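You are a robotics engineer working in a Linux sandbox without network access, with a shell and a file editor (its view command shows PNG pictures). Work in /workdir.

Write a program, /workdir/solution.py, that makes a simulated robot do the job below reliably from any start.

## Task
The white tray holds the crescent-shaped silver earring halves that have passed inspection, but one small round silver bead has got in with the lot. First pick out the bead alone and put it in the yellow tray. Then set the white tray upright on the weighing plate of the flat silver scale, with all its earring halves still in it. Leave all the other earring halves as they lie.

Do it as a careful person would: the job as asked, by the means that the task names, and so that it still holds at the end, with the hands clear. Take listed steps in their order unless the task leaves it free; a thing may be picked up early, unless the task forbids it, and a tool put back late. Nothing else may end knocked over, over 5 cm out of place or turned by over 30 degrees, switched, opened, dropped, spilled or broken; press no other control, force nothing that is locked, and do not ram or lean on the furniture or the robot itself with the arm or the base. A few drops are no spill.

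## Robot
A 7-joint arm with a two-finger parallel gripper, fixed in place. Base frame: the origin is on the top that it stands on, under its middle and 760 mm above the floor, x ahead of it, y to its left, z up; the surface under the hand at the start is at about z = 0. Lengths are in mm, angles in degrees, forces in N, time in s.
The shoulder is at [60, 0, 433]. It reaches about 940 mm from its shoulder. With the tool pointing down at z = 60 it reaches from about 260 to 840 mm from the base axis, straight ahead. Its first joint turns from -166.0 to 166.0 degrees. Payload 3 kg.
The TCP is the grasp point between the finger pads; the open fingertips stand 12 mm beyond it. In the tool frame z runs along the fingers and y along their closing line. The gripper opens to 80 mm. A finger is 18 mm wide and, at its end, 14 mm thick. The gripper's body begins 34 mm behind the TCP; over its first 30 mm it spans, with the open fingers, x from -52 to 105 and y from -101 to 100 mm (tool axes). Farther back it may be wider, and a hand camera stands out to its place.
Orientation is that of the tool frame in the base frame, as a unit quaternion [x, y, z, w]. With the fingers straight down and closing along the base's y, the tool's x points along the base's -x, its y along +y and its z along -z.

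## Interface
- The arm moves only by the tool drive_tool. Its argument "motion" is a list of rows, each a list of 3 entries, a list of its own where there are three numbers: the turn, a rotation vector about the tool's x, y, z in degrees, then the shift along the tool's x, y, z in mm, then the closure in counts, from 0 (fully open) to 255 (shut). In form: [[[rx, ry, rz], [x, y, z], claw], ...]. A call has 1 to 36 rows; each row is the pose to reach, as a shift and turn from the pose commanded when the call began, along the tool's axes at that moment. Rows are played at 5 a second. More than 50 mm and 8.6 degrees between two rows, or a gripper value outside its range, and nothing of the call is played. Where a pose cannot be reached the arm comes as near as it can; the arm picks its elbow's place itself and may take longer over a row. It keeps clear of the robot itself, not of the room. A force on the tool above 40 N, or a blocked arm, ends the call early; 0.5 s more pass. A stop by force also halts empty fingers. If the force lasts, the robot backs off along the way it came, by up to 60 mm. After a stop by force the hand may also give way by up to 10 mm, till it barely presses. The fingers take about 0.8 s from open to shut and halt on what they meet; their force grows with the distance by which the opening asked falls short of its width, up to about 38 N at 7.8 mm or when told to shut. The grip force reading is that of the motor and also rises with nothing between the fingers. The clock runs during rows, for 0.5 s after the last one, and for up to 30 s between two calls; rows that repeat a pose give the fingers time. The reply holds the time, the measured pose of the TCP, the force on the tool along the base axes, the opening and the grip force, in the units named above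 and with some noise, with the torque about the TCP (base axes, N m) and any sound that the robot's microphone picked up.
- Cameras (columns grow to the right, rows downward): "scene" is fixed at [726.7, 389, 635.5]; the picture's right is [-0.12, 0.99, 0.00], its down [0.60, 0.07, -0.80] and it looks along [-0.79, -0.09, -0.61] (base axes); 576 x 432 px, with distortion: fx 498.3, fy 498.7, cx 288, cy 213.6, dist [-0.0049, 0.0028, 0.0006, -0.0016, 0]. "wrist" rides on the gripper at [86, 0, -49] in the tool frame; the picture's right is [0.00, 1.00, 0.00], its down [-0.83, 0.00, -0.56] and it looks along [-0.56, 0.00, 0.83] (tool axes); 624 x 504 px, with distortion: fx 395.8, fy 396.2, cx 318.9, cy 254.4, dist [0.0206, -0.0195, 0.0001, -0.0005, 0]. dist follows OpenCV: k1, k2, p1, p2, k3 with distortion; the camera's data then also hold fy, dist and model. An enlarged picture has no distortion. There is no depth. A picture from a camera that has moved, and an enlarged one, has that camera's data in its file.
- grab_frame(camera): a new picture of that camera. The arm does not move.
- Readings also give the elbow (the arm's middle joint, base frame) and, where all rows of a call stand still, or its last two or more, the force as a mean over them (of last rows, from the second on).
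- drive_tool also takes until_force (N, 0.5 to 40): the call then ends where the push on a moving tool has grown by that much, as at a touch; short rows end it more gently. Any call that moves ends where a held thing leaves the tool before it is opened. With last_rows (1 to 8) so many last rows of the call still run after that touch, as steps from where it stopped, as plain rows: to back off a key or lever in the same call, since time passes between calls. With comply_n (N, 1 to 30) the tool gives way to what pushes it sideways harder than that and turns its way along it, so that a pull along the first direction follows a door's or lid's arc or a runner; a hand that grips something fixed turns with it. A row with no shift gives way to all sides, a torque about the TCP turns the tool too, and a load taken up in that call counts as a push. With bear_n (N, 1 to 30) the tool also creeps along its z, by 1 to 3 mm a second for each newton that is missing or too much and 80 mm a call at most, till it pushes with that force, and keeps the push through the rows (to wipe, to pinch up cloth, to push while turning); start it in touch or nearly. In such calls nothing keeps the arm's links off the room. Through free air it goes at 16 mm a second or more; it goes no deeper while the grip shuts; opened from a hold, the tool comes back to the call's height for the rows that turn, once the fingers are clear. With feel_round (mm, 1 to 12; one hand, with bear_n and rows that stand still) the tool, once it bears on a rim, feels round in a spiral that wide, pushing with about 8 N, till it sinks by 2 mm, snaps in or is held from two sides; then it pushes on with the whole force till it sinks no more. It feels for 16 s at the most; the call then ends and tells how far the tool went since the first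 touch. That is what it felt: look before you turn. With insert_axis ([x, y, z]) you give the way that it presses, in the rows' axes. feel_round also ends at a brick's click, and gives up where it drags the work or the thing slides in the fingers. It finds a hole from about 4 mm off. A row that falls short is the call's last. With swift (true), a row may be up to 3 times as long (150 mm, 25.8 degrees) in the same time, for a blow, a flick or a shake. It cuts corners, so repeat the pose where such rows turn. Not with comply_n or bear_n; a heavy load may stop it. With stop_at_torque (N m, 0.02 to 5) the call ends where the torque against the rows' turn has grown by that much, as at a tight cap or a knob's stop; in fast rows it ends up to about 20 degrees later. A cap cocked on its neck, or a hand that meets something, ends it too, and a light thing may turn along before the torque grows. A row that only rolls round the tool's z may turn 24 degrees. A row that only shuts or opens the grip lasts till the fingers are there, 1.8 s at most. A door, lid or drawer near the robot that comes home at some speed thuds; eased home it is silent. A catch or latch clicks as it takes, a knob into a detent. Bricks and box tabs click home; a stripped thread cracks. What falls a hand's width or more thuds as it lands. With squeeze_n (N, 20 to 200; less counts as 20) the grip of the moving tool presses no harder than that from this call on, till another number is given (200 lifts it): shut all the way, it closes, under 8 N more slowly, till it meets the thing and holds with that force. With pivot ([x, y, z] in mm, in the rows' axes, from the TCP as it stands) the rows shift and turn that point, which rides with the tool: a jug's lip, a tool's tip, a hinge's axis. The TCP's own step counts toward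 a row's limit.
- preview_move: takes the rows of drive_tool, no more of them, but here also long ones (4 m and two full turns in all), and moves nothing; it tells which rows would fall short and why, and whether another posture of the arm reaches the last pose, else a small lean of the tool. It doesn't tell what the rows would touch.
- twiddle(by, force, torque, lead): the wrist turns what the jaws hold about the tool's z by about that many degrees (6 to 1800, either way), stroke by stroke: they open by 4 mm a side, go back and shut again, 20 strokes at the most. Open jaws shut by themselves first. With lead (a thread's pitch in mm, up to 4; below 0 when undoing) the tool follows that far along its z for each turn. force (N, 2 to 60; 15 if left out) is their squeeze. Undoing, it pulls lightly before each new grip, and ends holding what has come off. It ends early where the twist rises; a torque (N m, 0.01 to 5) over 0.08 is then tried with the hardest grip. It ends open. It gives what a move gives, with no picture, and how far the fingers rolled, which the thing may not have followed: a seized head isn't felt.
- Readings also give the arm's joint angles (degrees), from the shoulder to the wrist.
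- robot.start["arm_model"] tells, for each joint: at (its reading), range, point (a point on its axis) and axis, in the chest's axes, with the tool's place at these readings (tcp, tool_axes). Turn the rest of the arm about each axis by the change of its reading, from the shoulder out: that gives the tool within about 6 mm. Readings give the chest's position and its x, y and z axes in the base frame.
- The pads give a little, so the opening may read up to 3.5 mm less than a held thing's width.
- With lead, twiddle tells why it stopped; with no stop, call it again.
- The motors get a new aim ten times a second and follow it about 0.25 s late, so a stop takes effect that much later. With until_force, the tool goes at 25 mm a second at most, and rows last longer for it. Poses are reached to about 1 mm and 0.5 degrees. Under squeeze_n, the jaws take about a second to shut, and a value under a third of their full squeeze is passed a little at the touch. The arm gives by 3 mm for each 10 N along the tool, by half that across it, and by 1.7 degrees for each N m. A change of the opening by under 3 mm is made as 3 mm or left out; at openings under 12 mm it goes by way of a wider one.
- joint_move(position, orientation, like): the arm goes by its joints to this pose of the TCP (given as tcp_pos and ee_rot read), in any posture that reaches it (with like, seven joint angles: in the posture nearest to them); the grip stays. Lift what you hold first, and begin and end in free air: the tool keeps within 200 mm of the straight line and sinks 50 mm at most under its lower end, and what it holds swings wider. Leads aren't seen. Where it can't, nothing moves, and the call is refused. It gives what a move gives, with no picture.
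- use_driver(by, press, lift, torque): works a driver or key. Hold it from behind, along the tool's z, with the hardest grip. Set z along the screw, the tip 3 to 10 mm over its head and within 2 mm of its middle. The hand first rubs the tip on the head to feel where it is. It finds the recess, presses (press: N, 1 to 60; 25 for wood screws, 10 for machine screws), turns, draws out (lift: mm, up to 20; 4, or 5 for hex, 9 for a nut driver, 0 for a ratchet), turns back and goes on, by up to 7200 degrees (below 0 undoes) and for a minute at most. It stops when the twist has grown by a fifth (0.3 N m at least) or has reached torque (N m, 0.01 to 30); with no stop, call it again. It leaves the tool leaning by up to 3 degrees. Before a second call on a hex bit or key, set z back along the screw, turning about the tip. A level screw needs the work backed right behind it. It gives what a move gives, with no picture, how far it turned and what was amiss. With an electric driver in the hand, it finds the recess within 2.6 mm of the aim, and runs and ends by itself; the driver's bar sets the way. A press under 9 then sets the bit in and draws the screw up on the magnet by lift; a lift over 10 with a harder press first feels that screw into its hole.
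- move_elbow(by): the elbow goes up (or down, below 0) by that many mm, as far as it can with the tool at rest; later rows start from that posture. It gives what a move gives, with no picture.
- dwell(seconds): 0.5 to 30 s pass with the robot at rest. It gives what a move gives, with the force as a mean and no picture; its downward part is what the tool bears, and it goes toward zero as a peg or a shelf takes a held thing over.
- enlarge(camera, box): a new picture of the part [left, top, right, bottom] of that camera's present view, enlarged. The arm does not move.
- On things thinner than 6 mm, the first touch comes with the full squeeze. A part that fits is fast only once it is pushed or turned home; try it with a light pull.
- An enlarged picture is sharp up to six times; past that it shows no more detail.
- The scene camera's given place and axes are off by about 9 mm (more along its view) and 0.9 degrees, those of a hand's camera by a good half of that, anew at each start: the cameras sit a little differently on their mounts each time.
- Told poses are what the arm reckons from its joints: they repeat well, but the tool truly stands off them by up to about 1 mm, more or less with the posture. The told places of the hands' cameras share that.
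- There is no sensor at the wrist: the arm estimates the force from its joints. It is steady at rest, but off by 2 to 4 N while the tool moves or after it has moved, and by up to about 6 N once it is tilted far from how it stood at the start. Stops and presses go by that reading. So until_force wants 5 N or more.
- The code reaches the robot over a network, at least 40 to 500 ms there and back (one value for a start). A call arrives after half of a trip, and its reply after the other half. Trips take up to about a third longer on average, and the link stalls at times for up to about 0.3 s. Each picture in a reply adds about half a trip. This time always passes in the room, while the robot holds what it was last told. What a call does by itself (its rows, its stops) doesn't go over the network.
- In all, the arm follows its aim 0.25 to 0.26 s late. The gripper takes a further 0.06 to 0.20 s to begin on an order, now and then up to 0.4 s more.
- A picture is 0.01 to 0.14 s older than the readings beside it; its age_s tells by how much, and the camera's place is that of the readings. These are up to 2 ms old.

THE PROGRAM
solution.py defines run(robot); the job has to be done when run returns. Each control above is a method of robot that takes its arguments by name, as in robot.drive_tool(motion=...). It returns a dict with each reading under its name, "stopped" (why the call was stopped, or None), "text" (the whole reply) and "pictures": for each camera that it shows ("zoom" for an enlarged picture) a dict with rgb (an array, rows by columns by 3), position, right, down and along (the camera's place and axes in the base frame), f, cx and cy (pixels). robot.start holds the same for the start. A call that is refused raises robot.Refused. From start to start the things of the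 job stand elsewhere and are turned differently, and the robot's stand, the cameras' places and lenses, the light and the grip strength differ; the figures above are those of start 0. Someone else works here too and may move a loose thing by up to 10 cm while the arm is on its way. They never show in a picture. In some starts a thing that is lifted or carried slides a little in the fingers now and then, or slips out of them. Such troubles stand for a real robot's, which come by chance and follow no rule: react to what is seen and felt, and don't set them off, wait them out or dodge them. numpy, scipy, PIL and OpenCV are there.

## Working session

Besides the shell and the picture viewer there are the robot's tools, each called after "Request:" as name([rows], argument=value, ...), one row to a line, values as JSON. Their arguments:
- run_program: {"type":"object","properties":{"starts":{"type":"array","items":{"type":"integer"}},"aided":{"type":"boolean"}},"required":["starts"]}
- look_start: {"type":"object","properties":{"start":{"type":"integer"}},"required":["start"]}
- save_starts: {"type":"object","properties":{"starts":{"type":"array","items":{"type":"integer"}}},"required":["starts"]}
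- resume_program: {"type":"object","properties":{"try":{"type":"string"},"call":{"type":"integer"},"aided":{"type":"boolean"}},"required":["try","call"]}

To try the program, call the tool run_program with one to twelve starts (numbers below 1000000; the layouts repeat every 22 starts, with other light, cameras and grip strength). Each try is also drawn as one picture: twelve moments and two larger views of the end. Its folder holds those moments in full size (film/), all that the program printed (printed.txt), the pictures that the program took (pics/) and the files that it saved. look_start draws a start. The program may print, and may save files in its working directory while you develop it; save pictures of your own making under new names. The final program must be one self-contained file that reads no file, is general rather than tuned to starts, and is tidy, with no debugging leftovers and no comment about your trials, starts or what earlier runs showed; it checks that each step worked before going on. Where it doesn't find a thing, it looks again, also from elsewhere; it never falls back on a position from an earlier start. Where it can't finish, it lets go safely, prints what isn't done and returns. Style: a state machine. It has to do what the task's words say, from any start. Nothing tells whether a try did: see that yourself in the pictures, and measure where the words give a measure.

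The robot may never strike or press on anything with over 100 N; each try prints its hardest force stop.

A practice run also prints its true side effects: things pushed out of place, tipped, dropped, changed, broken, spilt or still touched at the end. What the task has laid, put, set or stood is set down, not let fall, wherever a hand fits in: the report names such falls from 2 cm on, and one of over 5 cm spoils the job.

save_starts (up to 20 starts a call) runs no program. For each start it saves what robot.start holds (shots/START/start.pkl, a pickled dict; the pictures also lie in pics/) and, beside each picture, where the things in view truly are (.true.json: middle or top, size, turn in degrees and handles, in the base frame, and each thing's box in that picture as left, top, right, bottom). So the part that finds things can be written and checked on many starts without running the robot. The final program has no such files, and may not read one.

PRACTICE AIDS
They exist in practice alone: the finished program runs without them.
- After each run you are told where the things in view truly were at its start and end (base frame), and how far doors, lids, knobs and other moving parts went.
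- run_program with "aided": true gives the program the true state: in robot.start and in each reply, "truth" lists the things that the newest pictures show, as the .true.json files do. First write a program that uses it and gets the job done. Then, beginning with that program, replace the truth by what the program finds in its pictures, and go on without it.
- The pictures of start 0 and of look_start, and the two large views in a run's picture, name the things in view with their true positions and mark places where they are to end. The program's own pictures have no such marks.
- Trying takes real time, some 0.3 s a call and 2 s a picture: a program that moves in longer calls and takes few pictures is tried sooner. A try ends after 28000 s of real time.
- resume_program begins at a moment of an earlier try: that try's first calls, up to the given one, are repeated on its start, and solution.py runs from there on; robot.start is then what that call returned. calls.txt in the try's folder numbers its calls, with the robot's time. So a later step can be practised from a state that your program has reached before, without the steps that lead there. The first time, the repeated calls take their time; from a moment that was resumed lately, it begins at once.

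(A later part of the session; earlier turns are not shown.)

```bash
cd /workdir; cat > dev/lg.sh <<'E'
sed -e "s/\.0\([],]\)/\1/g; s/the force on the tool changed.*/FORCE/; s/  */ /g; s/, /,/g" /workdir/runs/$1/dbg.txt | cut -c1-${2:-170}
E
sh dev/lg.sh 029_start4 | grep -v "find_by_col\|can_reach True" | sed -n '1,400p' | awk 'NR>38' | head -130
```

```text
 35.9 drive 6 [273,-313.4,45.6] -61 [-57,35,-1,151,-6,-6,-171] Fz -0.7 w 8.1 
 35.9 pic 13 W [177,-198,10] -42.0 0 B [273,-314,37]
 35.9 still_there True 
 38.6 drive 7 [272.8,-313.2,17.4] -61 [-55,41,-2,148,-6,-9,-170] Fz -2.0 w 8.1 
 38.6 feel_down True 
 40.2 drive 3 [272.9,-313.7,17.4] -61 [-55,41,-2,148,-6,-9,-170] Fz -3.0 w 20.0 
 40.2 place_bead State.CHECK_BEAD 
 42.0 drive 5 [272.7,-313.4,65.5] -61 [-56,31,-1,153,-7,-4,-169] Fz -2.0 w 20.0 
 43.5 drive 3 [283.4,-331.9,109.7] -61 [-57,23,0,152,-2,5,-173] Fz -0.2 w 80.1 
 43.5 pic 14 W [177,-198,10] -42.0 0 B [272,-314,9]
 43.5 pic 15 W [177,-198,10] -42.0 0 B [272,-314,9]
 43.5 spot_tray (P(273.1,-313.3,-0.1 h142.8 t0.2) [136]) 
 43.5 settled P(273.1,-313.4,0.0 h142.9 t0.0) 
 43.5 find_bead [272.4,-312.8,8.5] 
 43.5 check_bead State.FIND_SCALE 
 43.5 pic 16 W [177,-198,10] -42.0 0 B [272,-314,9]
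 49.8 drive 12 [73.7,-539.8,310.1] -103 [-75,8,-13,128,3,44,-167] Fz -1.9 w 80.1 
 49.8 pic 17 W [177,-198,10] -42.0 0 B [272,-314,9]
 49.8 fit_scale (0.97 P(85.6,-389.4,0.0 h46.8 t0.0) [134]) 
 49.8 face_display P(85.6,-389.4,0.0 h-133.2 t0.0) 
 49.8 find_scale State.GRIP_TRAY [1.3s]
 53.6 drive 12 [202.2,-241.6,110.2] -65 [-60,18,1,172,0,-10,-175] Fz -1.9 w 80.1 
 53.6 pic 18 W [177,-198,10] -42.0 0 B [272,-314,9]
 53.6 pic 19 W [177,-198,10] -42.0 0 B [272,-314,9]
 53.6 spot_tray (P(177,-197.5,0.2 h137.7 t0.2) [136]) 
 53.6 settled P(176.9,-197.3,0.0 h137.8 t0.0) 
 53.6 find_contents ([213] [160] [215] [136]) 
 53.6 things_on_mat [2909] 
 57.0 drive 5 [203,-168,53] -42 [-49,38,0,173,0,-31,-187] Fz -2.2 w 46.2 
 57.0 pic 20 W [177,-198,10] -42.0 0 B [272,-314,9]
 57.0 still_there True 
 59.6 drive 9 [203.3,-169.1,33.2] -42 [-46,43,-5,170,-6,-32,-182] Fz -2.2 w 12.1 [('out of reach,approached as far as the arm can','row 6 (row 6: joint 6 at its end (1 is
 60.8 drive 5 [203.3,-169.1,30.6] -42 [-47,44,-4,170,-5,-33,-183] Fz -2.8 w 12.1 [('out of reach,approached as far as the arm can','row 2 (row 2: joint 6 at its end (1 is
 62.0 drive 4 [203.3,-168.5,28.4] -42 [-46,44,-4,169,-5,-33,-183] Fz -2.7 w 12.1 [('out of reach,approached as far as the arm can','row 2 (row 2: joint 6 at its end (1 is
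 62.0 feel_down False 
 62.0 grip_tray State.GRIP_TRAY 
 63.6 drive 4 [203.2,-168.6,65.1] -42 [-35,35,-18,174,-22,-28,-168] Fz -1.6 w 12.1 
 65.5 drive 5 [201.2,-243,110] -65 [-54,18,-13,170,-27,-9,-154] Fz 0.0 w 79.6 
 65.5 pic 21 W [177,-198,10] -42.0 0 B [272,-314,9]
 65.5 pic 22 W [177,-198,10] -42.0 0 B [272,-314,9]
 65.5 spot_tray (P(177,-197.4,-0.0 h137.7 t0.1) [136]) 
 65.5 settled P(177,-197.4,0.0 h137.8 t0.0) 
 65.5 find_contents ([187] [152] [225] [157]) 
 65.5 things_on_mat [2944] 
 68.8 drive 5 [203.3,-168.2,52.4] -42 [-33,40,-19,172,-23,-32,-166] Fz -1.6 w 44.7 
 68.8 pic 23 W [177,-198,10] -42.0 0 B [272,-314,9]
 68.8 still_there True 
 71.1 drive 8 [203.3,-168.3,34.3] -42 [-47,43,-3,170,-4,-33,-183] Fz -0.7 w 11.7 [('out of reach,approached as far as the arm can','row 5 (row 5: joint 6 at its end (1 is
 72.4 drive 5 [203.9,-168.6,30] -42 [-46,44,-3,170,-4,-33,-184] Fz -1.5 w 11.7 [('out of reach,approached as far as the arm can','row 2 (row 2: joint 6 at its end (1 is a
 73.6 drive 4 [203.9,-168.3,27.8] -42 [-46,44,-4,169,-5,-33,-182] Fz -0.7 w 11.7 [('out of reach,approached as far as the arm can','row 2 (row 2: joint 6 at its end (1 is
 73.6 feel_down False 
 73.6 grip_tray State.GRIP_TRAY 
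 75.2 drive 4 [203.4,-169.2,65.1] -42 [-35,35,-17,174,-21,-28,-169] Fz -1.4 w 11.7 
 77.0 drive 5 [201.4,-242.6,109.6] -65 [-54,18,-12,170,-27,-9,-155] Fz -1.7 w 80.1 
 77.0 pic 24 W [177,-198,10] -42.0 0 B [272,-314,9]
 77.0 pic 25 W [177,-198,10] -42.0 0 B [272,-314,9]
 77.0 spot_tray (P(176.7,-197.3,0.0 h137.7 t0.1) [136]) 
 77.0 settled P(176.7,-197.3,0.0 h137.8 t0.0) 
 77.0 find_contents ([194] [150] [219] [160]) 
 77.0 things_on_mat [2994] 
 80.3 drive 5 [203.4,-168.2,52.8] -42 [-35,40,-16,172,-20,-32,-169] Fz -1.2 w 47.5 
 80.3 pic 26 W [177,-198,10] -42.0 0 B [272,-314,9]
 80.3 still_there True 
 82.4 drive 9 [203.4,-169,39.3] -42 [-48,42,-2,171,-3,-33,-184] Fz -1.1 w 11.4 [('out of reach,approached as far as the arm can','row 4 (row 4: joint 6 at its end (1 is a
 83.7 drive 6 [203.4,-168.8,33.8] -42 [-47,43,-3,170,-4,-33,-183] Fz 0.0 w 11.4 [('out of reach,approached as far as the arm can','row 2 (row 2: joint 6 at its end (1 is 
 84.9 drive 5 [203.8,-168.8,30.5] -42 [-46,44,-3,170,-4,-33,-183] Fz -0.3 w 11.4 [('out of reach,approached as far as the arm can','row 2 (row 2: joint 6 at its end (1 is
 84.9 feel_down False 
 84.9 grip_tray State.GRIP_TRAY 
 86.5 drive 4 [203.9,-169.5,65.1] -42 [-37,35,-15,174,-17,-28,-172] Fz -2.2 w 11.4 
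 88.4 drive 5 [201.4,-242.8,109.7] -65 [-55,18,-11,171,-22,-9,-158] Fz -1.3 w 80.1 
 88.4 pic 27 W [177,-198,10] -42.0 0 B [272,-314,9]
 88.4 pic 28 W [177,-198,10] -42.0 0 B [272,-314,9]
 88.4 spot_tray (P(177,-197.1,0.1 h137.7 t0.2) [136]) 
 88.4 settled P(176.9,-197.1,0.0 h137.8 t0.0) 
 88.4 find_contents ([214] [157] [208] [153]) 
 88.4 things_on_mat [2919] 
 91.7 drive 5 [202.8,-168.1,52.3] -42 [-36,40,-16,172,-20,-32,-169] Fz -1.4 w 45.3 
 91.7 pic 29 W [177,-198,10] -42.0 0 B [272,-314,9]
 91.7 still_there True 
 93.8 drive 8 [203.2,-168.4,36.7] -42 [-52,42,2,171,2,-33,-190] Fz -1.8 w 12.3 [('out of reach,approached as far as the arm can','row 4 (row 4: joint 6 at its end (1 is a
 95.1 drive 5 [204.4,-168,32.6] -42 [-52,43,2,170,2,-33,-190] Fz -1.3 w 12.3 [('out of reach,approached as far as the arm can','row 2 (row 2: joint 6 at its end (1 is at 
 96.3 drive 5 [203.6,-169,29.9] -42 [-52,44,4,170,5,-33,-192] Fz -1.3 w 12.3 [('out of reach,approached as far as the arm can','row 2 (row 2: joint 6 at its end (1 is at 
 96.3 feel_down False 
 96.3 grip_tray State.GRIP_TRAY 
 97.9 drive 4 [204.4,-169,65.6] -42 [-33,35,-20,173,-24,-28,-166] Fz -3.0 w 12.3 
 99.8 drive 5 [200.9,-242.7,109.7] -65 [-52,18,-15,170,-30,-10,-152] Fz -1.7 w 80.1 
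 99.8 pic 30 W [177,-198,10] -42.0 0 B [272,-314,9]
 99.8 pic 31 W [177,-198,10] -42.0 0 B [272,-314,9]
 99.8 spot_tray (P(176.9,-197,0.1 h137.7 t0.1) [136]) 
 99.8 settled P(176.8,-197,0.0 h137.8 t0.0) 
 99.8 find_contents ([199] [161] [220] [145]) 
 99.8 things_on_mat [2876] 
 99.8 can_reach False 
 99.8 can_reach False 
 99.8 can_reach False 
104.0 drive 5 [150.3,-226.2,52.7] -42 [-46,41,-27,168,-36,-30,-173] Fz -0.2 w 45.3 
104.0 pic 32 W [177,-198,10] -42.0 0 B [272,-314,9]
104.0 still_there True 
107.5 drive 9 [150.8,-226.1,17] -42 [-53,48,-17,164,-23,-33,-183] Fz -0.6 w 12.3 
107.5 feel_down True 
109.8 drive 3 [150.7,-226,17] -42 [-53,48,-17,164,-23,-33,-183] Fz -0.6 w 2.4 
109.8 grip_tray State.CARRY_TRAY 
109.8 way_onto (P(147.5,-231.1,0.0 h137.8 t0.0) P(137,-243.2,0.0 h137.8 t0.0) P(90.1,-297.8,0.0 h137.8 t0.0) True) 
112.2 drive 8 [121.2,-259.3,39.2] -42 [-60,41,-21,164,-32,-26,-185] Fz -2.9 w 2.4 
112.2 pic 33 W [147,-232,32] -42.0 0 B [272,-314,9]
112.2 follow_slide True 
112.2 hold P(-0.2,38,17.5 h179.9 t2.0) tray P(146.1,-231.5,20.4 h137.8 t2.0)
114.5 drive 4 [112,-272.1,39.3] -42 [-67,40,-20,162,-38,-23,-185] Fz -2.3 w 2.4 
114.5 pic 34 W [138,-244,33] -42.0 2 B [272,-314,9]
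114.5 follow_slide True 
114.5 hold P(-0.2,37.8,17.4 h179.9 t1.6) tray P(137.3,-243.9,22.0 h137.8 t0.2)
120.2 drive 18 [70.4,-350.3,39] -133 [-90,37,-2,155,-11,-13,-127] Fz 5.2 w 2.4 
121.5 drive 2 [70.4,-350.3,38.9] -133 [-90,37,-2,155,-12,-12,-127] Fz -2.3 w 2.4 stopped in row 2: FORCE
121.5 feel_down False 
123.8 drive 3 [70.3,-350.2,39.7] -133 [-90,37,-2,155,-12,-12,-127] Fz -2.2 w 14.3 
123.8 carry_tray State.CHECK_TRAY 
125.3 drive 3 [69.6,-349.8,65.2] -133 [-91,31,-1,157,-13,-9,-126] Fz -3.4 w 14.3 
126.9 drive 4 [84.7,-393,127.9] -132 [-94,19,5,154,-12,7,-126] Fz -2.4 w 80.1 
126.9 pic 35 W [98,-378,28] -133.0 0 B [272,-314,9]
126.9 pic 36 W [98,-378,28] -133.0 0 B [272,-314,9]
126.9 spot_tray (P(97.7,-377,18.0 h46.6 t0.4) [127]) 
126.9 settled P(97.7,-377.1,18.0 h46.6 t0.0) 
126.9 find_contents ([174] [125] [196] [176]) 
130.4 drive 8 [82.5,-532.1,290.6] -93 [-105,9,18,130,-4,41,-172] Fz -1.2 w 80.1 
130.4 pic 37 W [98,-378,28] -133.0 0 B [272,-314,9]
130.4 fit_scale (0.96 P(82.5,-394.2,0.0 h48.5 t0.0) [132]) 
130.4 face_display P(82.5,-394.2,0.0 h-131.5 t0.0) 
130.4 check_tray State.DONE 
```

```bash
cd /workdir && wc -l src/*.py && cat src/a_geometry.py src/b_vision.py
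```

```text
  135 src/a_geometry.py
  207 src/b_vision.py
   84 src/c_things.py
  133 src/d_arm.py
  438 src/e_job.py
  997 total
"""Move the bead from the white tray to the yellow one, then set the white tray on the scale.

Lengths are in mm, angles in degrees, forces in N. A heading is the direction, seen from
above, of the tool's x axis, which is the side of the hand that carries the camera.
"""
from collections import Counter
from contextlib import suppress
from dataclasses import dataclass
from enum import Enum, auto
from itertools import product

import cv2
import numpy as np
from scipy.optimize import least_squares
from scipy.spatial.transform import Rotation

UP = np.array([0.0, 0.0, 1.0])
FLAT = np.array([1.0, 1.0, 0.0])
SHOULDER = np.array([60.0, 0.0, 0.0])

# The things: outlines are (length, width, corner radius).
TRAY = (110.0, 80.0, 8.2)
TRAY_HEIGHT, TRAY_FLOOR, TRAY_WALL = 20.0, 4.0, 1.8
TRAY_INSIDE = (TRAY[0] - 2 * TRAY_WALL, TRAY[1] - 2 * TRAY_WALL, TRAY[2] - TRAY_WALL)
SCALE = (220.0, 170.0, 20.0)
SCALE_HEIGHT = 18.0
PAN, PAN_SHIFT = (140.0, 146.0, 0.0), 18.0
TARE_BUTTON = np.array([85.0, 55.0, 0.0])
BEAD_RADIUS = 4.5

# The hand.
FINGERS_DOWN = np.diag([1.0, -1.0, -1.0])
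FULLY_OPEN, FINGER_WIDTH, FINGER_THICKNESS, FINGERTIP = 80.0, 18.0, 15.0, 12.0
SQUEEZE, TOUCH = 20, 9

# How the job is done: heights are those of the TCP.
BEAD_GRIP, BEAD_WIDTH = 8.7, 8.3
WALL_GRIP, WALL_OPENING = 17.5, 12.0
HOVER, SKIM, CARRY_STEP = 35.0, 2.5, 22.0
BEAD_CARRY_HEIGHT, SAFE_HEIGHT, CLOSE_HEIGHT, WIDE_HEIGHT = 45.0, 65.0, 110.0, 290.0
VIEWS = ((CLOSE_HEIGHT, -5.0), (170.0, -90.0), (150.0, 15.0), (170.0, -150.0))
MOST_VISITS = 7


# ---------------------------------------------------------------- geometry

def wrap(angle, period=360.0):
    return (angle + period / 2) % period - period / 2


def unit(heading):
    return np.array([np.cos(np.radians(heading)), np.sin(np.radians(heading)), 0.0])


def bearing(vector):
    return np.degrees(np.arctan2(vector[1], vector[0]))


def turn(rotation_vector):
    return Rotation.from_rotvec(rotation_vector, degrees=True).as_matrix()


def gap(a, b):
    """Distance between two points as seen from above."""
    return np.linalg.norm((a - b) * FLAT)


def outside(shape, points):
    """Signed distance of points, in the shape's own axes, from a rounded rectangle."""
    length, width, radius = shape
    over = np.abs(points[..., :2]) - [length / 2 - radius, width / 2 - radius]
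    return np.linalg.norm(np.maximum(over, 0), axis=-1) + np.minimum(over.max(-1), 0) - radius


def outline(shape, step):
    """Points round a rounded rectangle and their outward normals."""
    length, width, radius = shape
    points, normals = [], []
    for side in range(4):
        normal, along = unit(90 * side), unit(90 * side + 90)
        out, half = (length / 2, width / 2) if side % 2 == 0 else (width / 2, length / 2)
        half -= radius
        for offset in np.linspace(-half, half, int(2 * half / step) + 2):
            points.append(normal * out + along * offset)
            normals.append(normal)
        for angle in np.linspace(0, 90, int(1.6 * radius / step) + 2)[1:-1]:
            normals.append(unit(90 * side + angle))
            points.append(normal * (out - radius) + along * half + normals[-1] * radius)
    return np.array(points), np.array(normals)


def grid(half_x, half_y, step):
    """A level grid of points round the origin; rows go along y, columns along x."""
    xs, ys = (np.arange(-round(half / step), round(half / step) + 1) * step
              for half in (half_x, half_y))
    x, y = np.meshgrid(xs, ys)
    return np.stack([x, y, np.zeros_like(x)], -1)


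class Pose:
    """A place and axes. For a tray or the scale: the middle of its foot, x along its length."""

    def __init__(self, origin, axes=np.eye(3)):
        self.origin, self.axes = np.array(origin, float), np.array(axes, float)

    @property
    def heading(self):
        return bearing(self.axes[:, 0])

    @property
    def tilt(self):
        return np.degrees(np.arccos(min(1.0, abs(self.axes[2, 2]))))

    def world(self, points):
        return self.origin + np.asarray(points) @ self.axes.T

    def local(self, points):
        return (np.asarray(points) - self.origin) @ self.axes

    def moved(self, shift=(0, 0, 0), rotation=(0, 0, 0)):
        """This pose shifted along and turned about its own axes."""
        return Pose(self.world(shift), self.axes @ turn(rotation))

    def relative(self, other):
        """The other pose, in this one's axes."""
        return Pose(self.local(other.origin), self.axes.T @ other.axes)

    def absolute(self, other):
        """A pose that is given in this one's axes, in the base frame."""
        return Pose(self.world(other.origin), self.axes @ other.axes)


def level(origin, heading):
    return Pose(origin, turn(heading * UP))


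# ---------------------------------------------------------------- vision

class View:
    """A picture with its camera; mount corrects the camera's told place and axes."""

    def __init__(self, picture, mount=np.zeros(6)):
        axes = np.column_stack([picture[key] for key in ("right", "down", "along")])
        self.told = Pose(picture["position"], axes)
        self.camera = self.told.moved(mount[:3], mount[3:])
        self.focus = np.array([picture["f"], picture.get("fy", picture["f"])])
        self.middle = np.array([picture["cx"], picture["cy"]])
        self.dist = picture.get("dist", np.zeros(5))
        self.rgb = picture["rgb"].astype(np.float32)
        self.shade = np.log(self.rgb.mean(2) + 10)

    def project(self, points):
        seen = self.camera.local(points)
        x, y = np.moveaxis(seen[..., :2] / np.maximum(seen[..., 2:], 1e-3), -1, 0)
        k1, k2, p1, p2, k3 = self.dist
        r2 = np.minimum(x * x + y * y, 2.0)
        gain = 1 + r2 * (k1 + r2 * (k2 + r2 * k3))
        bent = [x * gain + 2 * p1 * x * y + p2 * (r2 + 2 * x * x),
                y * gain + 2 * p2 * x * y + p1 * (r2 + 2 * y * y)]
        pixels = np.stack(bent, -1) * self.focus + self.middle
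        return np.where((r2 < 2.0)[..., None], pixels, -1e3)

    def sample(self, image, points):
        """The image's values at a 2D array of points in space; NaN outside the picture."""
        pixels = self.project(points).astype(np.float32)
        return cv2.remap(image, pixels, None, cv2.INTER_LINEAR,
                         borderMode=cv2.BORDER_CONSTANT, borderValue=(np.nan,) * 4)

    def at_height(self, points, height):
        """Where the lines of sight to the points pass this height."""
        sight = points - self.camera.origin
        return self.camera.origin + sight * (height - self.camera.origin[2]) / sight[..., 2:]

    def share(self, colour):
        """How much, from 0 to 1, each pixel is of the colour: silver takes in white too."""
        red, green, blue = np.moveaxis(cv2.GaussianBlur(self.rgb, (0, 0), 0.7), -1, 0)
        total = red + green + blue + 1
        teal, yellow = (green - red) / total, (green - blue) / total

        def ramp(value, none, full):
            return np.clip((value - none) / (full - none), 0, 1)

        if colour == "yellow":
            return ramp(yellow, 0.08, 0.14) * ramp(teal, 0.04, 0.01) * ramp(teal, -0.22, -0.16)
        if colour == "mat":
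            return ramp(teal, 0.04, 0.08) * ramp(yellow, 0.13, 0.09)
        return ramp(abs(teal), 0.08, 0.04) * ramp(yellow, 0.11, 0.07) * ramp(total, 120, 190)


def best_match(maps, templates, plane, step, headings):
    """Slide and turn templates over maps of a plane; gives the best score and its pose."""
    best, pose = -np.inf, None
    for heading in headings:
        score = sum(cv2.filter2D(image, -1, template, borderType=cv2.BORDER_CONSTANT)
                    for image, template in zip(maps, templates(heading)))
        _, peak, _, (column, row) = cv2.minMaxLoc(score)
        if peak > best:
            shift = [column - score.shape[1] // 2, row - score.shape[0] // 2, 0]
            best, pose = peak, plane.moved(np.array(shift) * step, heading * UP)
    return best, pose


def find_by_colour(view, colour, shape, height, around, reach):
    """Find a patch of a colour and outline that stands on the mat; gives (score, pose)."""
    step, band = shape[0] / 40, 22.0
    points = around * FLAT + grid(reach, reach, step) + 0.6 * height * UP
    own, mat = (np.nan_to_num(view.sample(view.share(name), points)) for name in (colour, "mat"))
    half = np.hypot(*shape[:2]) / 2 + band
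    cells = grid(half, half, step)

    def templates(heading):
        distance = outside(shape, cells @ turn(heading * UP))
        core, ring = distance < 0, (distance > 8) & (distance < band)
        core, ring = core / core.sum(), ring / ring.sum()
        return np.float32(0.75 * core - 0.75 * ring), np.float32(0.25 * ring)

    return best_match((own, mat), templates, Pose(around * FLAT), step, range(0, 180, 6))


def find_by_rim(view, colour, plane, reach, headings):
    """Find a tray that stands on the plane by its bright rim; gives (score, pose)."""
    half = np.hypot(*TRAY[:2]) / 2 + 2
    points = plane.world(grid(reach + half, reach + half, 1.0) + TRAY_HEIGHT * UP)
    shade = cv2.GaussianBlur(view.sample(view.shade, points), (0, 0), 0.7)
    slope_y, slope_x = np.nan_to_num(np.gradient(shade))
    own = cv2.dilate(np.nan_to_num(view.sample(view.share(colour), points)), np.ones((3, 3)))
    gain = own / (np.hypot(slope_x, slope_y) + 0.02)
    cells = grid(half, half, 1.0)

    def templates(heading):
        distance = outside(TRAY, cells @ turn(heading * UP))
        inner, outer = (np.maximum(0, 1 - abs(distance - at)) for at in (-TRAY_WALL - 0.4, 0.4))
        weight = (inner - 0.5 * outer) / (1.5 * inner.sum())
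        return [np.float32(weight * normal) for normal in np.gradient(distance)[::-1]]

    maps = np.float32(slope_x * gain), np.float32(slope_y * gain)
    return best_match(maps, templates, plane, 1.0, headings)


def edge_rays(view, image, pose, shape, height, search, least):
    """Rays, in the camera's axes, to where the image rises outward across an outline."""
    points, normals = outline(shape, shape[0] / 40)
    offsets = np.arange(-search - 1.5, search + 1.6, 0.25)
    across = (points + height * UP)[:, None] + normals[:, None] * offsets[:, None]
    along = np.cross(UP, normals)[:, None]
    profile = np.mean([view.sample(image, pose.world(across + along * k)) for k in (-1, 0, 1)], 0)
    kernel = np.float32([[-1, -2, -3, -3, -2, 0, 2, 3, 3, 2, 1]]) / 11
    rise = np.nan_to_num(cv2.filter2D(profile, -1, kernel))[:, 5:-5]
    rows, peak = np.arange(len(rise)), rise[:, 1:-1].argmax(1) + 1
    before, top, after = (rise[rows, peak + k] for k in (-1, 0, 1))
    clear = (top > least) & (top >= before) & (top >= after)
    exact = offsets[peak + 5] + 0.125 * (after - before) / np.maximum(2 * top - before - after, 1e-6)
    edges = points + height * UP + normals * exact[:, None]
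    return view.camera.local(pose.world(edges[clear])), len(points)


def edge_errors(camera, rays, pose, shape, height):
    """How far the rays pass the outline of a thing at this pose."""
    eye, rays = pose.local(camera.origin), rays @ camera.axes.T @ pose.axes
    return outside(shape, eye + rays * ((height - eye[2]) / rays[:, 2:]))


def fit_outline(view, image, pose, shape, height, searches, least, free):
    """Fit a pose to an outline's edges; free lists which of its six values may change.

    Gives the share of the outline that agrees, the pose and the rays to the edges.
    """
    for search in searches:
        rays, count = edge_rays(view, image, pose, shape, height, search, least)
        if len(rays) < 12:
            return 0.0, pose, rays

        def trial(values, start=pose):
            change = np.zeros(6)
            change[free] = values
            return start.moved(change[:3], change[3:])

        def errors(values):
            return np.append(edge_errors(view.camera, rays, trial(values), shape, height),
                             0.01 * values)

        fit = least_squares(errors, np.zeros(len(free)), loss="cauchy", f_scale=0.2 * search)
        pose = trial(fit.x)
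    agree = abs(fit.fun[:len(rays)]) < 0.4 * search
    return agree.sum() / count, pose, rays[agree]


SLIDING, LIFTED, SAGGING, LOOSE = [0, 1, 5], [0, 1, 2, 5], [1, 2, 3], [0, 1, 2, 3, 4, 5]


def fit_tray(view, pose, free=SLIDING):
    return fit_outline(view, view.shade, pose, TRAY_INSIDE, TRAY_HEIGHT, (3, 1.5, 1), 0.02, free)


def spot_tray(view, colour, planes, reach, headings, free=LOOSE):
    """Find a tray on or near one of the planes; gives its pose, or None, and the rays to its rim."""
    matches = [find_by_rim(view, colour, plane, reach, headings) for plane in planes]
    matches.sort(key=lambda match: -match[0])
    agreed, tray, rays = max((fit_tray(view, pose, free) for _, pose in matches[:3]),
                             key=lambda fit: fit[0])
    return tray if agreed > 0.75 else None, rays


def settled(view, tray):
    """The tray's pose, made exact if it stands flat on the mat or on the scale."""
    for support in (0.0, SCALE_HEIGHT):
        if tray.tilt < 3 and abs(tray.origin[2] - support) < 3:
            return fit_tray(view, level(tray.origin * FLAT + support * UP, tray.heading))[1]
    return tray


def still_there(view, tray):
    """Whether the part of the rim that a near view shows is where it was."""
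    agreed, found, _ = fit_tray(view, tray)
    return agreed > 0.25 and gap(found.origin, tray.origin) < 2.5


def fit_scale(view, pose):
    return fit_outline(view, -view.share("silver"), pose, SCALE, SCALE_HEIGHT, (14, 6, 3), 0.2,
                       SLIDING)


def fit_mount(sightings):
    """The camera's offset on its mount, from (view, tray pose, rays) of one unmoved tray.

    Gives the mount, the tray's pose and the worst view's mean error.
    """
    first = sightings[-1][1]
    start = level(first.origin * FLAT, first.heading)

    def misses(values):
        tray = start.moved([*values[6:8], 0], values[8] * UP)
        return tray, [edge_errors(view.told.moved(values[:3], values[3:6]), rays, tray,
                                  TRAY_INSIDE, TRAY_HEIGHT) for view, _, rays in sightings]

    def errors(values):
        return np.concatenate(misses(values)[1] + [values[:3] / 5, values[3:6] / 0.3])

    fit = least_squares(errors, np.zeros(9))
    tray, missed = misses(fit.x)
    return fit.x[:6], tray, max(abs(miss).mean() for miss in missed)
```

```bash
cd /workdir && cat src/c_things.py src/d_arm.py
```

```text
def shows_floor(view, tray, points):
    """Which points, in the tray's axes, the camera sees through the tray's opening."""
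    eye = tray.local(view.camera.origin)
    crossing = points + (eye - points) * (TRAY_HEIGHT - points[..., 2:]) / (eye[2] - points[..., 2:])
    return (outside(TRAY_INSIDE, crossing) < -1.5) & (outside(TRAY_INSIDE, points) < -0.5)


def hidden_by_fingers(view, hand, points):
    """Which points lie behind the fully open fingers."""
    crossing = hand.local(view.at_height(points, hand.origin[2] - FINGERTIP))
    return (crossing[..., 0] < FINGER_WIDTH / 2 + 5) & (abs(crossing[..., 1]) > FULLY_OPEN / 2 - 12)


def find_bead(view, base, half_x, half_y):
    """The middle of a shiny ball on the base pose's plane, or None.

    A ball has a round edge and its glint inside; a crescent's glint runs across any such edge.
    """
    cells = grid(half_x, half_y, 0.5) + BEAD_RADIUS * UP
    middles = base.world(cells)
    sight = middles - view.camera.origin
    across = np.cross(sight, view.camera.axes[:, 1])
    upward = np.cross(sight, across)
    across, upward = (v / np.linalg.norm(v, axis=-1, keepdims=True) for v in (across, upward))
    pixel = np.linalg.norm(base.origin - view.camera.origin) / view.focus[0]
    shade = cv2.GaussianBlur(view.shade, (0, 0), max(0.7, 0.3 / pixel))

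    brush = cv2.getStructuringElement(cv2.MORPH_ELLIPSE, (2 * round(2 / pixel) + 1,) * 2)
    glint = cv2.morphologyEx(shade, cv2.MORPH_TOPHAT, brush)

    def ring(image, radius, count, twist=0.0):
        return np.array([view.sample(image, middles + radius * (across * x + upward * y))
                         for x, y, _ in map(unit, np.arange(count) * 360 / count + twist)])

    radius = BEAD_RADIUS + 0.2
    radial = ring(shade, radius - 0.4, 24) - ring(shade, radius + 0.4, 24)
    tangential = ring(shade, radius, 24, 5) - ring(shade, radius, 24, -5)
    roundness = np.mean((np.where(radial > 0, 1, 0.5) * radial ** 2 - tangential ** 2)
                        / (radial ** 2 + tangential ** 2 + 0.02 ** 2), 0)
    within = np.maximum(ring(glint, 0.8, 5).max(0), ring(glint, 1.8, 10).max(0))
    beyond = (ring(glint, radius + 0.3, 32).max(0) + ring(glint, radius + 1.3, 32).max(0)) / 2
    contained = np.clip(1.3 - 1.5 * (beyond + 0.02) / (within + 1e-3), 0, 1)
    score = np.nan_to_num(roundness * contained)
    best = np.unravel_index(score.argmax(), score.shape)
    return middles[best] if score[best] > 0.36 else None


def find_bead_in(view, tray):
    half_x, half_y = np.array(TRAY_INSIDE[:2]) / 2 - BEAD_RADIUS + 1
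    return find_bead(view, tray.moved(TRAY_FLOOR * UP), half_x, half_y)


def find_contents(view, tray, bead=None):
    """The small things on a tray's floor, but for the bead: the points of each."""
    cells = grid(TRAY[0] / 2, TRAY[1] / 2, 0.5) + (TRAY_FLOOR + 1.5) * UP
    shade = np.nan_to_num(view.sample(cv2.GaussianBlur(view.shade, (0, 0), 1.0), tray.world(cells)))
    seen = shows_floor(view, tray, cells) & (shade > 0)
    if bead is not None:
        sight = (bead - view.camera.origin) / np.linalg.norm(bead - view.camera.origin)
        seen &= np.linalg.norm(np.cross(tray.world(cells) - bead, sight), axis=-1) > BEAD_RADIUS + 2
    if not seen.any():
        return []
    ridge = cv2.morphologyEx(shade, cv2.MORPH_TOPHAT, np.ones((7, 7)))
    marked = np.uint8(seen & (ridge > 0.06 + 3 * np.median(ridge[seen])))
    count, labels = cv2.connectedComponents(cv2.dilate(marked, np.ones((5, 5))))
    things = [cells[(labels == label) & (marked > 0)] for label in range(1, count)]
    return [tray.world(thing) for thing in things if len(thing) >= 16]


def face_display(view, scale):
    """Turn the scale's pose so that x points to the end with the black button.

    Gives None if the picture does not tell the ends apart.
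    """
    spot = grid(22, 22, 2.0) + SCALE_HEIGHT * UP
    poses, darkness = (scale, scale.moved(rotation=180 * UP)), []
    for pose in poses:
        patches = [view.sample(view.shade, pose.world(spot * [0.7, 0.7, 1] + TARE_BUTTON * [1, side, 1]))
                   for side in (-1, 1)]
        darkness.append(max(np.percentile(p, 80) - np.percentile(p, 12) for p in patches))
    darkness = np.nan_to_num(darkness)
    return poses[darkness.argmax()] if darkness.max() > darkness.min() + 0.3 else None


# ---------------------------------------------------------------- arm

class Failure(Exception):
    """A step that cannot be finished."""


def azimuth(point):
    return bearing(point - SHOULDER)


def twist(pose):
    """A hand's heading against the arm's own, in the range that the last joint can turn."""
    return wrap(pose.heading - azimuth(pose.origin) + 135) - 135


def hand_at(point, heading):
    return Pose(point, turn(heading * UP) @ FINGERS_DOWN)


def viewpoint(target, height, turned):
    """The hand's pose, height above the target, from which its camera sees the target."""
    heading = azimuth(target) + turned
    point = target + unit(heading) * (0.675 * height - 53) + height * UP
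    nearest = 88 + np.sqrt(max(0, 225 ** 2 - (point[2] - 226) ** 2))
    point += unit(azimuth(point)) * max(0, nearest - gap(point, SHOULDER))
    return hand_at(point, azimuth(point) + turned)


def between(start, goal, step, round_base=False):
    """The poses on the way from start to goal, straight or on a curve round the base."""
    sweep = azimuth(goal.origin) - azimuth(start.origin)
    roll = sweep + twist(goal) - twist(start) if round_base else wrap(goal.heading - start.heading)
    lean = Rotation.from_matrix(start.axes.T @ turn(-roll * UP) @ goal.axes).as_rotvec(degrees=True)
    radii = np.array([gap(pose.origin, SHOULDER) for pose in (start, goal)])
    length = np.linalg.norm(goal.origin - start.origin)
    if round_base:
        length = max(length, radii.max() * np.radians(abs(sweep)))
    count = int(max(length / step, (abs(roll) + np.linalg.norm(lean)) / 7.5)) + 1
    poses = []
    for part in np.arange(1, count + 1) / count:
        point = start.origin + part * (goal.origin - start.origin)
        if round_base:
            outward = unit(azimuth(start.origin) + part * sweep)
            point = SHOULDER + outward * (radii @ [1 - part, part]) + point[2] * UP
        poses.append(Pose(point, turn(part * roll * UP) @ start.axes @ turn(part * lean)))
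    return poses


class Arm:
    """The robot's moves, in the base frame."""

    def __init__(self, robot):
        self.robot, self.reading, self.opening = robot, robot.start, FULLY_OPEN

    @property
    def pose(self):
        return Pose(self.reading["tcp_pos"], Rotation.from_quat(self.reading["ee_rot"]).as_matrix())

    @property
    def width(self):
        return self.reading["width"]

    def rows(self, poses):
        here, claw = self.pose, round(255 * (1 - self.opening / FULLY_OPEN))
        return [[Rotation.from_matrix(here.axes.T @ pose.axes).as_rotvec(degrees=True).tolist(),
                 here.local(pose.origin).tolist(), claw] for pose in poses]

    def follow(self, poses, **options):
        """Go through the poses; tells whether the last one was reached without a stop."""
        poses = poses + poses[-1:]
        for first in range(0, len(poses), 30):
            part = poses[first:first + 30]
            self.reading = self.robot.drive_tool(motion=self.rows(part), **options)
            missed = np.linalg.norm(self.pose.origin - part[-1].origin)
            if self.reading["stopped"] or missed > 4:
                return False
        return True

    def move(self, goal, step=25.0, **options):
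        return self.follow(between(self.pose, goal, step), **options)

    def travel(self, goal):
        """Go to a pose above the things, rising first if the fingers are among them."""
        self.rise(min(SAFE_HEIGHT, goal.origin[2]))
        return self.follow(between(self.pose, goal, 35.0, round_base=True))

    def rise(self, height):
        here = self.pose
        if here.origin[2] < height - 3:
            self.move(here.moved([0, 0, here.origin[2] - height]), 15.0)

    def feel_down(self, goal):
        """Go gently to the pose; tells whether it got there before touching anything."""
        for _ in range(3):
            before = self.pose.origin[2]
            self.move(goal, 5.0, until_force=TOUCH)
            if self.pose.origin[2] < goal.origin[2] + 1.2:
                return True
            if before - self.pose.origin[2] < 1:
                break
        return False

    def grip(self, opening):
        self.opening = opening
        self.follow([self.pose] * 2, squeeze_n=SQUEEZE)

    def can_reach(self, goal):
        poses = between(self.pose, goal.moved([0, 0, -35]), 60.0, round_base=True)[-35:] + [goal]
        return "fall short" not in self.robot.preview_move(motion=self.rows(poses))["text"]

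    def unfold(self, goal):
        """Go to a high pose with the elbow up, from whatever posture the arm is in.

        An arm that is hooked round the robot's own body is led round the other way.
        """
        self.rise(goal.origin[2])
        posture = [azimuth(goal.origin), 0, 0, 150, 0, 30, -180 - twist(goal)]
        away = 25 * np.sign(azimuth(self.pose.origin) - azimuth(goal.origin))
        for swing in [0] + [away] * 8:
            try:
                self.reading = self.robot.joint_move(
                    position=goal.origin.tolist(), like=[float(angle) for angle in posture],
                    orientation=Rotation.from_matrix(goal.axes).as_quat().tolist())
                return
            except self.robot.Refused:
                self.rise(420)
                point = SHOULDER + 560 * unit(azimuth(self.pose.origin) + swing) + 420 * UP
                if not self.move(hand_at(point, self.pose.heading + swing)) and self.reading["stopped"]:
                    break
                self.reading = self.robot.move_elbow(by=200)
        raise Failure("the arm finds no way to the trays")
```

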